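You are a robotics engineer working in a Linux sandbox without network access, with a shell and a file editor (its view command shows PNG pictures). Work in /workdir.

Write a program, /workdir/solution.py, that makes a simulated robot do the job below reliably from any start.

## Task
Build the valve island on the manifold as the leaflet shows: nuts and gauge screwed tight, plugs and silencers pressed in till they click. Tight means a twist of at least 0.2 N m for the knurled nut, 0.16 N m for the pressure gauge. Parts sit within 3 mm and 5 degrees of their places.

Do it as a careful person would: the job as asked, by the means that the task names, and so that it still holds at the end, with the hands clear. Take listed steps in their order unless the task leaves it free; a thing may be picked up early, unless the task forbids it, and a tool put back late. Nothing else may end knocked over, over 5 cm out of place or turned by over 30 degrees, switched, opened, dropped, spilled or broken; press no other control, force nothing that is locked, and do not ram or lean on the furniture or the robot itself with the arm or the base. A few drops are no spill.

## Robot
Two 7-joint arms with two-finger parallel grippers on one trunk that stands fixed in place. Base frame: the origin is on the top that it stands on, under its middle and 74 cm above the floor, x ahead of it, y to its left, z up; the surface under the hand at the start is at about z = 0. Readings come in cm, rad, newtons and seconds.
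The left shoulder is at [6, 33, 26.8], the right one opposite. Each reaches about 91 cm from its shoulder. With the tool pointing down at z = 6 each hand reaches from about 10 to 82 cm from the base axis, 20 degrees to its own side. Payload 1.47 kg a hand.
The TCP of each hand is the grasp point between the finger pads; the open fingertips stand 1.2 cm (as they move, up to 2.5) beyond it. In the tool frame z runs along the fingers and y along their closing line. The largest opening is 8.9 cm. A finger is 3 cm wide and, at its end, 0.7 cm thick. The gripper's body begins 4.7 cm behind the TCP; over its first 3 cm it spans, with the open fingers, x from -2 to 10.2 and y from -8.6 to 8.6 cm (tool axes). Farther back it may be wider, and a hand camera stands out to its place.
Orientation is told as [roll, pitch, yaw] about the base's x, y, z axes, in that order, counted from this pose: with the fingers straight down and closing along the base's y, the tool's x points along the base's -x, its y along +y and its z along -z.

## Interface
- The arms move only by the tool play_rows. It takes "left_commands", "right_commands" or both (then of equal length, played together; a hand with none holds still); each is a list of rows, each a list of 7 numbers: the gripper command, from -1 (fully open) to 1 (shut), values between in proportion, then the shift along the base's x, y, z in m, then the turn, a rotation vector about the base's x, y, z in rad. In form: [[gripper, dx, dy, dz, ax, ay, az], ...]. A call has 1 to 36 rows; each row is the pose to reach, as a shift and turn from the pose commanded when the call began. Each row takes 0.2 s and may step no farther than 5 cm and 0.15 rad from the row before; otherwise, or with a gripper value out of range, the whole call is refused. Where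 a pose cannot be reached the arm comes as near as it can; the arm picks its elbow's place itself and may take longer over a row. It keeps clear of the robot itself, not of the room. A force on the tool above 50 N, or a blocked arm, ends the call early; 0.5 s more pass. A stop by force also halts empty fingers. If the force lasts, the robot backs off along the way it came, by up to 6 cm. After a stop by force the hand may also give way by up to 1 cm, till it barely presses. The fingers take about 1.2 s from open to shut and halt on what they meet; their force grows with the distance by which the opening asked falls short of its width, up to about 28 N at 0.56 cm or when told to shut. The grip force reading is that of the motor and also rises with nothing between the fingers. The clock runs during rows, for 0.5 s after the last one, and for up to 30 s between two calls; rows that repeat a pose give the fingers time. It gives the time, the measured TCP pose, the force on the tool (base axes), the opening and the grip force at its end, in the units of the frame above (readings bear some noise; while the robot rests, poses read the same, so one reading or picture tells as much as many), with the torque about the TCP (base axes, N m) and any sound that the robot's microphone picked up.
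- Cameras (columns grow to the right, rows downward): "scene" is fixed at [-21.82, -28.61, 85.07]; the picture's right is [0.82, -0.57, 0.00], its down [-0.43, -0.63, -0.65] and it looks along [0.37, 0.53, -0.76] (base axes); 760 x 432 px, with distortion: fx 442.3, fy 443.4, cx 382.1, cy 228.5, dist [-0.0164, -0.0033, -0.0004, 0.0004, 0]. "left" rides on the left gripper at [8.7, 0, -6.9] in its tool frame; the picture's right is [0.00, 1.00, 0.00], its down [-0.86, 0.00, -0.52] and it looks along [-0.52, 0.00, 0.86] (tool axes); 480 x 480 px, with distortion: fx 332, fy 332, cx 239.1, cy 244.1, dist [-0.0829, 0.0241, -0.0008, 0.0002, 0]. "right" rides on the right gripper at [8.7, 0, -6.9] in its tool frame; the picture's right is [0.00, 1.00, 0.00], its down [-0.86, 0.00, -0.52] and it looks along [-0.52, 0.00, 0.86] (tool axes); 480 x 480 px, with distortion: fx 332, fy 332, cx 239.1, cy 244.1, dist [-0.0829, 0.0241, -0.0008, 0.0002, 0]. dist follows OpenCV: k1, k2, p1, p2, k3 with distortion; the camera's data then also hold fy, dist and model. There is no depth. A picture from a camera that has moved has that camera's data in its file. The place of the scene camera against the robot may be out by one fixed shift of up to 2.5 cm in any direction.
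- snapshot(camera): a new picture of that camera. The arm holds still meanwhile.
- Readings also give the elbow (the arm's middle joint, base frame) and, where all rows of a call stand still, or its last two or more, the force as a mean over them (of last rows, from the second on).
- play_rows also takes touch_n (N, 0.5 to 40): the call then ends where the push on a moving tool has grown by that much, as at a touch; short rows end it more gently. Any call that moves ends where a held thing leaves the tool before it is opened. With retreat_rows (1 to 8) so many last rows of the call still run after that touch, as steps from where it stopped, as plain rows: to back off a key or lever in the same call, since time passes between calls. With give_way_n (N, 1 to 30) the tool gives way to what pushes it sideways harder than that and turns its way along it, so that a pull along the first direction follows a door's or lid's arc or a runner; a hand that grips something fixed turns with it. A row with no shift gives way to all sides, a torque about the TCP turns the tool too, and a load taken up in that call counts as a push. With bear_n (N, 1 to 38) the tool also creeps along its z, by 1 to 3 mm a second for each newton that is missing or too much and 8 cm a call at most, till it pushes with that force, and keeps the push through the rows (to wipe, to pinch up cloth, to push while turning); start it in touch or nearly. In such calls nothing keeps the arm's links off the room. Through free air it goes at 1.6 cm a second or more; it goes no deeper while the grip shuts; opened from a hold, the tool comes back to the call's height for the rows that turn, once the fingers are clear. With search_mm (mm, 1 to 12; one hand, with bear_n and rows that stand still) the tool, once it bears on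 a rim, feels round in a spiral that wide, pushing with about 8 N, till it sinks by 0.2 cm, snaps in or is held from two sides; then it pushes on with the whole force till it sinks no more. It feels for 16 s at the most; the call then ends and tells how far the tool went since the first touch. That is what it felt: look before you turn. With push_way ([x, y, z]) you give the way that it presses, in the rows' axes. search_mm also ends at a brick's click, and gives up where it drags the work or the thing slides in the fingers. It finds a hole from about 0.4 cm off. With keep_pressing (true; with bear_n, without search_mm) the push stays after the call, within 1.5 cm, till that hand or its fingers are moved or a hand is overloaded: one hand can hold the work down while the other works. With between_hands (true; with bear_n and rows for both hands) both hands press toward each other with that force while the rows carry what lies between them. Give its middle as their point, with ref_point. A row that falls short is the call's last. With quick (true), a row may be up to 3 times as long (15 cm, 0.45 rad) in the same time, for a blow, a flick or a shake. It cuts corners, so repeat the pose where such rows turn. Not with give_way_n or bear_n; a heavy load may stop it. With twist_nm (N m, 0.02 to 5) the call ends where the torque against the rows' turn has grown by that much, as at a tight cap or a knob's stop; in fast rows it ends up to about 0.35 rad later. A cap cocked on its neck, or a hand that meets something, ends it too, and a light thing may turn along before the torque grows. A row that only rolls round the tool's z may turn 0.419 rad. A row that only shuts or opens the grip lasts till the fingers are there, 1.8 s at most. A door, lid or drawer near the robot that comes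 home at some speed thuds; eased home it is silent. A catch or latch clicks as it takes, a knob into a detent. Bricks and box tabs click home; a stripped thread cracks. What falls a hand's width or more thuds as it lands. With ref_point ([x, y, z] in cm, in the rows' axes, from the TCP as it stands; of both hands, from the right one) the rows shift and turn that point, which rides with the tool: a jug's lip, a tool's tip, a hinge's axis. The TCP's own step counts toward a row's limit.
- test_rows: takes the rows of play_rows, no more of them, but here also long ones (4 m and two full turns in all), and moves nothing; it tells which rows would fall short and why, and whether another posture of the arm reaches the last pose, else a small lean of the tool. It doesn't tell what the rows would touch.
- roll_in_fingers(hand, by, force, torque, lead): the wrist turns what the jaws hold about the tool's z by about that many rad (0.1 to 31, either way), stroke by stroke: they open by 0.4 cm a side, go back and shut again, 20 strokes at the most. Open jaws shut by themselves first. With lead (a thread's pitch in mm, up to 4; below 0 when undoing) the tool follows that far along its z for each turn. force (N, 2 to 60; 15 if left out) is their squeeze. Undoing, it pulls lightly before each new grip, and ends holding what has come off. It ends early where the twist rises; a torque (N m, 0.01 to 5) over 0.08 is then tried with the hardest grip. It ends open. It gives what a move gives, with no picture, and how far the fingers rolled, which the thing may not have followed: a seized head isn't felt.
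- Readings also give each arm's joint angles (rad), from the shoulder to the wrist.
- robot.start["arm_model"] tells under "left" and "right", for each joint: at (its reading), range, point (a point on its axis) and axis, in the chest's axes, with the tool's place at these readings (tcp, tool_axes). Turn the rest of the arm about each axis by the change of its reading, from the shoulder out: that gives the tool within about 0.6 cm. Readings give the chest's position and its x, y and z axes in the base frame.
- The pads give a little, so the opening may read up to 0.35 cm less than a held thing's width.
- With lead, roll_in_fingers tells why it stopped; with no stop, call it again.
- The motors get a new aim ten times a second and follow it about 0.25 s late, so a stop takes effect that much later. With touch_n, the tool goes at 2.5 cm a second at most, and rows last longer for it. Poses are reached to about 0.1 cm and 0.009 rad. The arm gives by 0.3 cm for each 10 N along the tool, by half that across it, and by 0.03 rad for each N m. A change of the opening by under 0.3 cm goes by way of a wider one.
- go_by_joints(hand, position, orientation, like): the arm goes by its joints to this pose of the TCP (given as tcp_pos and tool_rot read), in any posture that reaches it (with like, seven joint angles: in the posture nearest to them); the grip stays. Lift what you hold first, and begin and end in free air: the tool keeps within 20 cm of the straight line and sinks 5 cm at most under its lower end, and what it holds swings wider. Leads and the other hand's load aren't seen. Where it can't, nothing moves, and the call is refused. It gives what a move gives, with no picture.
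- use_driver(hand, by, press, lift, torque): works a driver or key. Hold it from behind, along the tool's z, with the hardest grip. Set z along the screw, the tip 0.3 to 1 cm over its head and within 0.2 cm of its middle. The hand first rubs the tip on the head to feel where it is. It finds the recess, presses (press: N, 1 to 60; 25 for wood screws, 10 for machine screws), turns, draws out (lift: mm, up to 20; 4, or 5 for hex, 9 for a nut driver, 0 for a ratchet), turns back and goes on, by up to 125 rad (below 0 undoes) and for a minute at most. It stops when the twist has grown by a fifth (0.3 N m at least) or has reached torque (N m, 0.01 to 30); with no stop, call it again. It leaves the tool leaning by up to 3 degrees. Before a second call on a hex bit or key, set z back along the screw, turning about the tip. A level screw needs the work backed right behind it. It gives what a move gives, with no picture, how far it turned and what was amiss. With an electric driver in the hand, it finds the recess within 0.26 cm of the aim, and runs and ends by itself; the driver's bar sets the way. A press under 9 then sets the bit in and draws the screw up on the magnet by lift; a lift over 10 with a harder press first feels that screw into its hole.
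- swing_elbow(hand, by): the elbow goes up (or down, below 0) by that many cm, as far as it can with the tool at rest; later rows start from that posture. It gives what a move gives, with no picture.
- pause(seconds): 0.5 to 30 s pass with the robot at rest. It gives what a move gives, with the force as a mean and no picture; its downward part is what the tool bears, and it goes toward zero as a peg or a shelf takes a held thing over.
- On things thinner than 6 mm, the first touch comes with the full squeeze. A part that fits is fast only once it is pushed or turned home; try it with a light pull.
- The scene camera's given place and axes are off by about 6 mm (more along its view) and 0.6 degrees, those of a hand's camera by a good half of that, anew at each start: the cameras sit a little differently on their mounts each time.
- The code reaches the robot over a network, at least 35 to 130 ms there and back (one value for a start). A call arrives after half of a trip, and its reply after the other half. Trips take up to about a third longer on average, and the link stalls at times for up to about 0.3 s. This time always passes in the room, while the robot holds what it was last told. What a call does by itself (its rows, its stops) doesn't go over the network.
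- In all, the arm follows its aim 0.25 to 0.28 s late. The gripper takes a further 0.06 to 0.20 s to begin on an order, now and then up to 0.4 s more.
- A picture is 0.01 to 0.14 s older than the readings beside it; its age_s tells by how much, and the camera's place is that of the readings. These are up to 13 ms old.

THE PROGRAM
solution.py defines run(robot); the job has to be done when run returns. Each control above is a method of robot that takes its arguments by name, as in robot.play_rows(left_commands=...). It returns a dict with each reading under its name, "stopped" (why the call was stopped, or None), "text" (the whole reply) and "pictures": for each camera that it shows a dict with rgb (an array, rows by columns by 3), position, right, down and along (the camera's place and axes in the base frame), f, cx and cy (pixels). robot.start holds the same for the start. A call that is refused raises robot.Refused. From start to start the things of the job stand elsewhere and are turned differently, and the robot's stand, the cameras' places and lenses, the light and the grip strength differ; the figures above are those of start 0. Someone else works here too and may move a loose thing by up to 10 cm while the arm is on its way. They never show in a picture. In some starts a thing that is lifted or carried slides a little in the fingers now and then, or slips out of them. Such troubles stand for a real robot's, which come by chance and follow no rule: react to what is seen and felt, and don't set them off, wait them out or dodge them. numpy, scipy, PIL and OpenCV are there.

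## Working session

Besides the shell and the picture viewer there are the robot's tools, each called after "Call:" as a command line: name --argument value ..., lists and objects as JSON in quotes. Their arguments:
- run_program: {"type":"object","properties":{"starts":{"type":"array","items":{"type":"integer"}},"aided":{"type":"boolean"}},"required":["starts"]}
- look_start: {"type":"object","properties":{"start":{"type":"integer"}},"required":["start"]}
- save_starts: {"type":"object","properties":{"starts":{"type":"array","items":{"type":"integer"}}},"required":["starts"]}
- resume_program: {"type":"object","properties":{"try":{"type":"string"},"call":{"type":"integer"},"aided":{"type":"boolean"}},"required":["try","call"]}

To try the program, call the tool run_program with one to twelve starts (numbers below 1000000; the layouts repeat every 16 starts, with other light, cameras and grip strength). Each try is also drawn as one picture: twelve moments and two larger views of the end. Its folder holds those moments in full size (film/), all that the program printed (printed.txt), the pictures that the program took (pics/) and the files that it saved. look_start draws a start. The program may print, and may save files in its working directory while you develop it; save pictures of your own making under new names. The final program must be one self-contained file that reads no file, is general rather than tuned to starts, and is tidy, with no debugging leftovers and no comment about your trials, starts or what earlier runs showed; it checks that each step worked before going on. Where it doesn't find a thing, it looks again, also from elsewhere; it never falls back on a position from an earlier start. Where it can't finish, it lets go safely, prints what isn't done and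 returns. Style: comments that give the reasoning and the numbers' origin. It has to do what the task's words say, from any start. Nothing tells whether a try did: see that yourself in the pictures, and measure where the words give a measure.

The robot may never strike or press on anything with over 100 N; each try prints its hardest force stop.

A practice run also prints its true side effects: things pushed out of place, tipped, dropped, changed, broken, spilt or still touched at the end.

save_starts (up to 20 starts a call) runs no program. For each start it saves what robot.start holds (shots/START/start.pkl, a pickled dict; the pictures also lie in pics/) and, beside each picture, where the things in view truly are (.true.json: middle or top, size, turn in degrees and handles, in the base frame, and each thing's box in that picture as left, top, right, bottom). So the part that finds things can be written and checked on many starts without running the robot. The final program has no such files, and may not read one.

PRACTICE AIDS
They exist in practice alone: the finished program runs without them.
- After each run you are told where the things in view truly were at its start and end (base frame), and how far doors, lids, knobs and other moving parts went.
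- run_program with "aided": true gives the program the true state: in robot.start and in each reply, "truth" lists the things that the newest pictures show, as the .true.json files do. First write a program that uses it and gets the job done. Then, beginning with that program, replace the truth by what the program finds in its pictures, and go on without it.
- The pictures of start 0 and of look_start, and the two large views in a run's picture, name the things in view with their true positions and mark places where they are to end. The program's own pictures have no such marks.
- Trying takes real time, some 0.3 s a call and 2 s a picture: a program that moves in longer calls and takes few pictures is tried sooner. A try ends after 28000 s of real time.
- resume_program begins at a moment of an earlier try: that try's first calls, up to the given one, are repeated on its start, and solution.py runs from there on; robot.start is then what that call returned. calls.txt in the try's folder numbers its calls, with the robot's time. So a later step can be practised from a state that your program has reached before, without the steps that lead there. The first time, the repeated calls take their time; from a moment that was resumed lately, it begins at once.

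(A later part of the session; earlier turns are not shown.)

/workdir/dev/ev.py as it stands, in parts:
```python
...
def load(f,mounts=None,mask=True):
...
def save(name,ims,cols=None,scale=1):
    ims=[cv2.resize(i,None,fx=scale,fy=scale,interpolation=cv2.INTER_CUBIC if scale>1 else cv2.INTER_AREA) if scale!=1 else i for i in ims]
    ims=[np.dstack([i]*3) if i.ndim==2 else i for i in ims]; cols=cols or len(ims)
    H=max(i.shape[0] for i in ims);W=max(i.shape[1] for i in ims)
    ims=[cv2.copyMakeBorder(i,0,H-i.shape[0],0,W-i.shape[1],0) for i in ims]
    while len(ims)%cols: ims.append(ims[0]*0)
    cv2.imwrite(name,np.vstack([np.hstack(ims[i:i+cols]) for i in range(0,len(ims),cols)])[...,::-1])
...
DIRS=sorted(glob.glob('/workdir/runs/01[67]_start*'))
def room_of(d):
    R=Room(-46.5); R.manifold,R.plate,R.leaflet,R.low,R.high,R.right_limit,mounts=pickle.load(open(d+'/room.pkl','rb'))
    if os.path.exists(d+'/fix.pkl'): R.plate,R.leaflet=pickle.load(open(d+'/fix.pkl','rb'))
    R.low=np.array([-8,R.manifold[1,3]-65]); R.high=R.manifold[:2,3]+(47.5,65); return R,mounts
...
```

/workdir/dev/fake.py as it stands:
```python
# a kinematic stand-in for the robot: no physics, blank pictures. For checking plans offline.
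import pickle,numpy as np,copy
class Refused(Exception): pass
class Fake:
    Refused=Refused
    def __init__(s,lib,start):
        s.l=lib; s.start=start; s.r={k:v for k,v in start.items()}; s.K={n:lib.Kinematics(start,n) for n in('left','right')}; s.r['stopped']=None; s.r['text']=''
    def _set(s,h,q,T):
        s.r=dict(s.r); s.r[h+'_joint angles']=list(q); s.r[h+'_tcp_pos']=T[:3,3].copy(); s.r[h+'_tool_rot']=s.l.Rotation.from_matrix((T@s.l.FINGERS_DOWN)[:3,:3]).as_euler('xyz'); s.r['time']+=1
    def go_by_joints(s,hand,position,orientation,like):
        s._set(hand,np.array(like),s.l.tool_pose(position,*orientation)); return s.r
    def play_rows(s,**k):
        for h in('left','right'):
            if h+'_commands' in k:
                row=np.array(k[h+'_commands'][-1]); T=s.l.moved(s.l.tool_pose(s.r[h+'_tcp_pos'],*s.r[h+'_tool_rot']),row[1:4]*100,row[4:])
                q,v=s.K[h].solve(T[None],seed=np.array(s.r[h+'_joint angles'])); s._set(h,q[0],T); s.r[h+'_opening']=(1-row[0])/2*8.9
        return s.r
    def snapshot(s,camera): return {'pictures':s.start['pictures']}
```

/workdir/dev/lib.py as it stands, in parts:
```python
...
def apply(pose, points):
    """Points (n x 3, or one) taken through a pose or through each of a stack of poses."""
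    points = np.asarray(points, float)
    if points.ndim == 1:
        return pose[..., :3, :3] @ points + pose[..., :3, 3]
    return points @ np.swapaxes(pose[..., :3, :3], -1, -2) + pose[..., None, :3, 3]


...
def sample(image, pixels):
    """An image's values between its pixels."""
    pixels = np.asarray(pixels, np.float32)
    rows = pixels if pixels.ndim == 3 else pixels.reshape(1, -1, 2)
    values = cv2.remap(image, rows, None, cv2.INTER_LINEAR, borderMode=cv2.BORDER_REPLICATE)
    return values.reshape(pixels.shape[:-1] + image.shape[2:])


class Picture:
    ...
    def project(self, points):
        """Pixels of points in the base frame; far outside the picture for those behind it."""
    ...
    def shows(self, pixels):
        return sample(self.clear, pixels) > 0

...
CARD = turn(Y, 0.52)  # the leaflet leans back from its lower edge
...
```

```bash
cd /workdir/dev; export OMP_NUM_THREADS=1 OPENBLAS_NUM_THREADS=1; (python l4.py 3 9 > /tmp/o1.txt &  python l4.py 9 16 > /tmp/o2.txt; wait); cat /tmp/o1.txt /tmp/o2.txt
```

```text
blue valve 6530 0.19 0.16072222222222243
gold valve 6530 0.21 0.16072222222222243
coil 7824 0.22 0.01662500000000026
gauge 2694 0.06 1.6263032587282567e-18
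plug 11210 0.31 5.737796213037717e-17
silencer 2524 0.05 4.332795443851883e-17
nut 2574 0.05 3.4523546230398687e-17
31 [ 26. -21.] 6s
    blue valve [ 4.05 10.24  1.7 ] t0 r cost 5.2 (1.0 2.1) w2.6 leans 0 0 q3 0.0 0.0 J6 0.8 1.2 J7 1.1 0.2
    NONE plug [ 18.79 -34.45   1.59] t0
    gauge [ 41.27 -41.79   2.1 ] t90 r cost 10.3 (1.3 8.8) w4.2 leans 15 75 q3 0.0 -1.2 J6 1.0 1.8 J7 -0.7 2.9
32 [21. 24.] 37s
    blue valve [34.83 36.25  1.7 ] t0 l cost 6.2 (1.8 1.5) w2.6 leans 30 30 q3 0.0 0.0 J6 1.3 1.6 J7 -0.2 0.0
    blue valve [ 6.78 51.95  1.7 ] t0 l cost 7.3 (4.8 1.3) w2.6 leans 15 15 q3 -0.5 0.0 J6 -0.8 1.2 J7 2.1 0.6
    coil [40.55 48.9   1.38] t0 l cost 5.3 (0.3 3.8) w2.8 leans 0 0 q3 0.0 -0.5 J6 0.7 -1.0 J7 0.2 1.2
    plug [9.   8.12 1.59] t0 l cost 6.6 (1.8 4.2) w2.2 leans 0 0 q3 0.0 -0.5 J6 0.9 -1.1 J7 2.0 -2.1
    plug [28.98 11.69  1.59] t0 l cost 5.5 (1.0 3.6) w2.2 leans 0 0 q3 0.0 -0.5 J6 0.8 -1.0 J7 0.2 1.2
    plug [ 10.7  -18.5    1.59] t0 r cost 6.0 (4.2 1.3) w2.2 leans 0 0 q3 0.5 0.0 J6 -0.8 1.0 J7 0.6 1.3
33 [ 26.02 -21.  ] 7s
    NONE plug [ 18.65 -15.28   1.1 ] t90
34 [ 26. -21.] 5s
    gold valve [ 4.62 12.54  1.7 ] t0 r cost 6.7 (1.3 4.2) w2.6 leans 0 0 q3 0.0 -0.6 J6 0.8 1.3 J7 -0.0 -2.2
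    NONE coil [18.43 24.73  1.38] t180
    plug [ 41.86 -48.32   1.73] t90 r cost 10.3 (2.6 5.9) w2.2 leans 45 45 q3 0.0 -0.5 J6 1.2 -1.1 J7 -0.6 -0.3
35 [31.   23.99] 14s
    coil [17.42 26.12  1.38] t0 l cost 5.7 (4.3 0.8) w2.8 leans 0 0 q3 -0.5 0.0 J6 -0.8 1.0 J7 -1.6 0.4
    coil [24.55 42.29  1.38] t0 l cost 5.6 (1.1 2.6) w2.8 leans 15 15 q3 0.0 0.0 J6 1.0 0.9 J7 0.5 -2.2
36 [ 26.   -21.02] 8s
    blue valve [ 1.93 11.82  1.7 ] t0 l cost 6.3 (2.5 2.2) w2.6 leans 15 15 q3 0.0 0.0 J6 1.0 1.4 J7 -0.9 1.1
    NONE coil [55.09 10.56  1.38] t180
    plug [ 13.35 -45.4    1.59] t0 r cost 9.6 (4.7 4.4) w2.2 leans 0 0 q3 -0.5 -0.5 J6 -0.8 -1.0 J7 -2.5 0.6
blue valve 6530 0.19 0.16072222222222243
gold valve 6530 0.21 0.16072222222222243
coil 7824 0.22 0.01662500000000026
gauge 2694 0.06 1.6263032587282567e-18
plug 11210 0.32 5.737796213037717e-17
silencer 2524 0.05 4.332795443851883e-17
nut 2574 0.05 3.4523546230398687e-17
37 [31. 24.] 13s
    coil [19.31 42.79  1.38] t0 l cost 5.5 (1.3 2.9) w2.8 leans 30 30 q3 0.0 0.0 J6 1.2 0.7 J7 0.3 -1.9
    plug [17.83 30.28  1.59] t0 l cost 9.0 (4.6 1.9) w3.5 leans 30 30 q3 0.6 0.0 J6 1.4 1.3 J7 0.1 -0.5
38 [ 26.01 -10.99] 12s
    gold valve [ 6.52 18.17  1.7 ] t0 l cost 5.7 (1.7 1.6) w2.6 leans 30 30 q3 0.0 0.0 J6 1.3 1.4 J7 0.0 0.8
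    NONE blue valve [8.94 6.8  1.7 ] t0
    plug [ 12.62 -14.37   1.59] t0 r cost 5.0 (1.3 1.7) w3.5 leans 15 15 q3 0.0 0.0 J6 1.1 1.2 J7 -0.2 -0.5
    NONE plug [ 42.24 -41.58   1.1 ] t90
39 [ 26.   -10.99] 11s
    blue valve [11.56 16.91  1.7 ] t0 r cost 6.4 (2.9 1.4) w2.6 leans 30 30 q3 0.0 0.0 J6 1.6 1.4 J7 0.5 0.3
    plug [ 32.67 -58.63   1.73] t90 r cost 11.6 (1.2 8.6) w2.2 leans 15 75 q3 0.0 -0.5 J6 1.0 -0.9 J7 0.7 -0.1
    NONE gauge [ 16.28 -29.91   2.1 ] t90
40 [ 26.01 -15.99] 10s
    coil [11.71 24.26  1.38] t0 l cost 11.9 (5.5 4.1) w2.8 leans 30 30 q3 -0.5 0.0 J6 -1.0 1.7 J7 0.2 -2.2
    plug [ 15.7  -44.03   1.59] t0 r cost 5.5 (3.8 1.1) w2.2 leans 0 0 q3 -0.5 0.0 J6 -0.8 1.1 J7 -1.2 0.7
41 [ 21.   -10.99] 10s
    gold valve [23.76 44.78  1.7 ] t0 l cost 5.3 (2.4 1.7) w2.6 leans 30 30 q3 0.0 0.0 J6 1.1 1.4 J7 0.8 0.8
    coil [ 5.52 18.31  1.38] t0 r cost 5.4 (2.9 1.3) w2.8 leans 15 15 q3 0.0 0.0 J6 0.6 1.3 J7 -1.8 0.5
42 [20.99  3.98] 13s
    blue valve [19.95 31.95  1.7 ] t0 l cost 5.7 (1.5 3.1) w2.6 leans 30 30 q3 0.0 0.0 J6 1.3 1.1 J7 -0.0 -1.5
    blue valve [10.51 24.42  1.7 ] t0 r cost 6.2 (2.7 1.4) w2.6 leans 30 30 q3 0.0 0.0 J6 1.5 1.4 J7 0.8 0.6
    plug [  9.03 -19.36   1.73] t90 l cost 10.5 (6.7 1.8) w2.2 leans 60 30 q3 -1.2 0.0 J6 1.3 1.0 J7 1.8 -1.1
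43 [ 26. -16.] 7s
    NONE coil [27.51 11.49  1.38] t180
```

```bash
cd /workdir/dev; export OMP_NUM_THREADS=1 OPENBLAS_NUM_THREADS=1; cat > l5.py <<'E'
from ev import *
ims=[]
for d in DIRS:
    R,m=room_of(d); best=(0,None)
    u,v=np.meshgrid(np.linspace(21.3,-21.3,400),np.linspace(30.2,0,280)); pts=apply(R.leaflet@CARD,np.stack([0*u,u,v],-1).reshape(-1,3)).reshape(280,400,3)
    acc=np.zeros((280,400,3),np.uint8); q=np.zeros((280,400))
    for f in sorted(glob.glob(d+'/p[0-9]*.pkl')):
        P=load(f,m); px=P.project(pts).astype(np.float32); ok=P.shows(px)&(px>0).all(-1)&(px<479).all(-1)
        J=np.abs(np.gradient(px[...,0],axis=0)*np.gradient(px[...,1],axis=1)-np.gradient(px[...,0],axis=1)*np.gradient(px[...,1],axis=0))*ok
        w=J>q*1.3; acc[w]=sample(P.rgb,px)[w]; q[w]=J[w]
    ims.append(acc)
save('/tmp/a.png',ims,4)
E
rm -f /tmp/a.png; python l5.py
```

```text
(no output)
```

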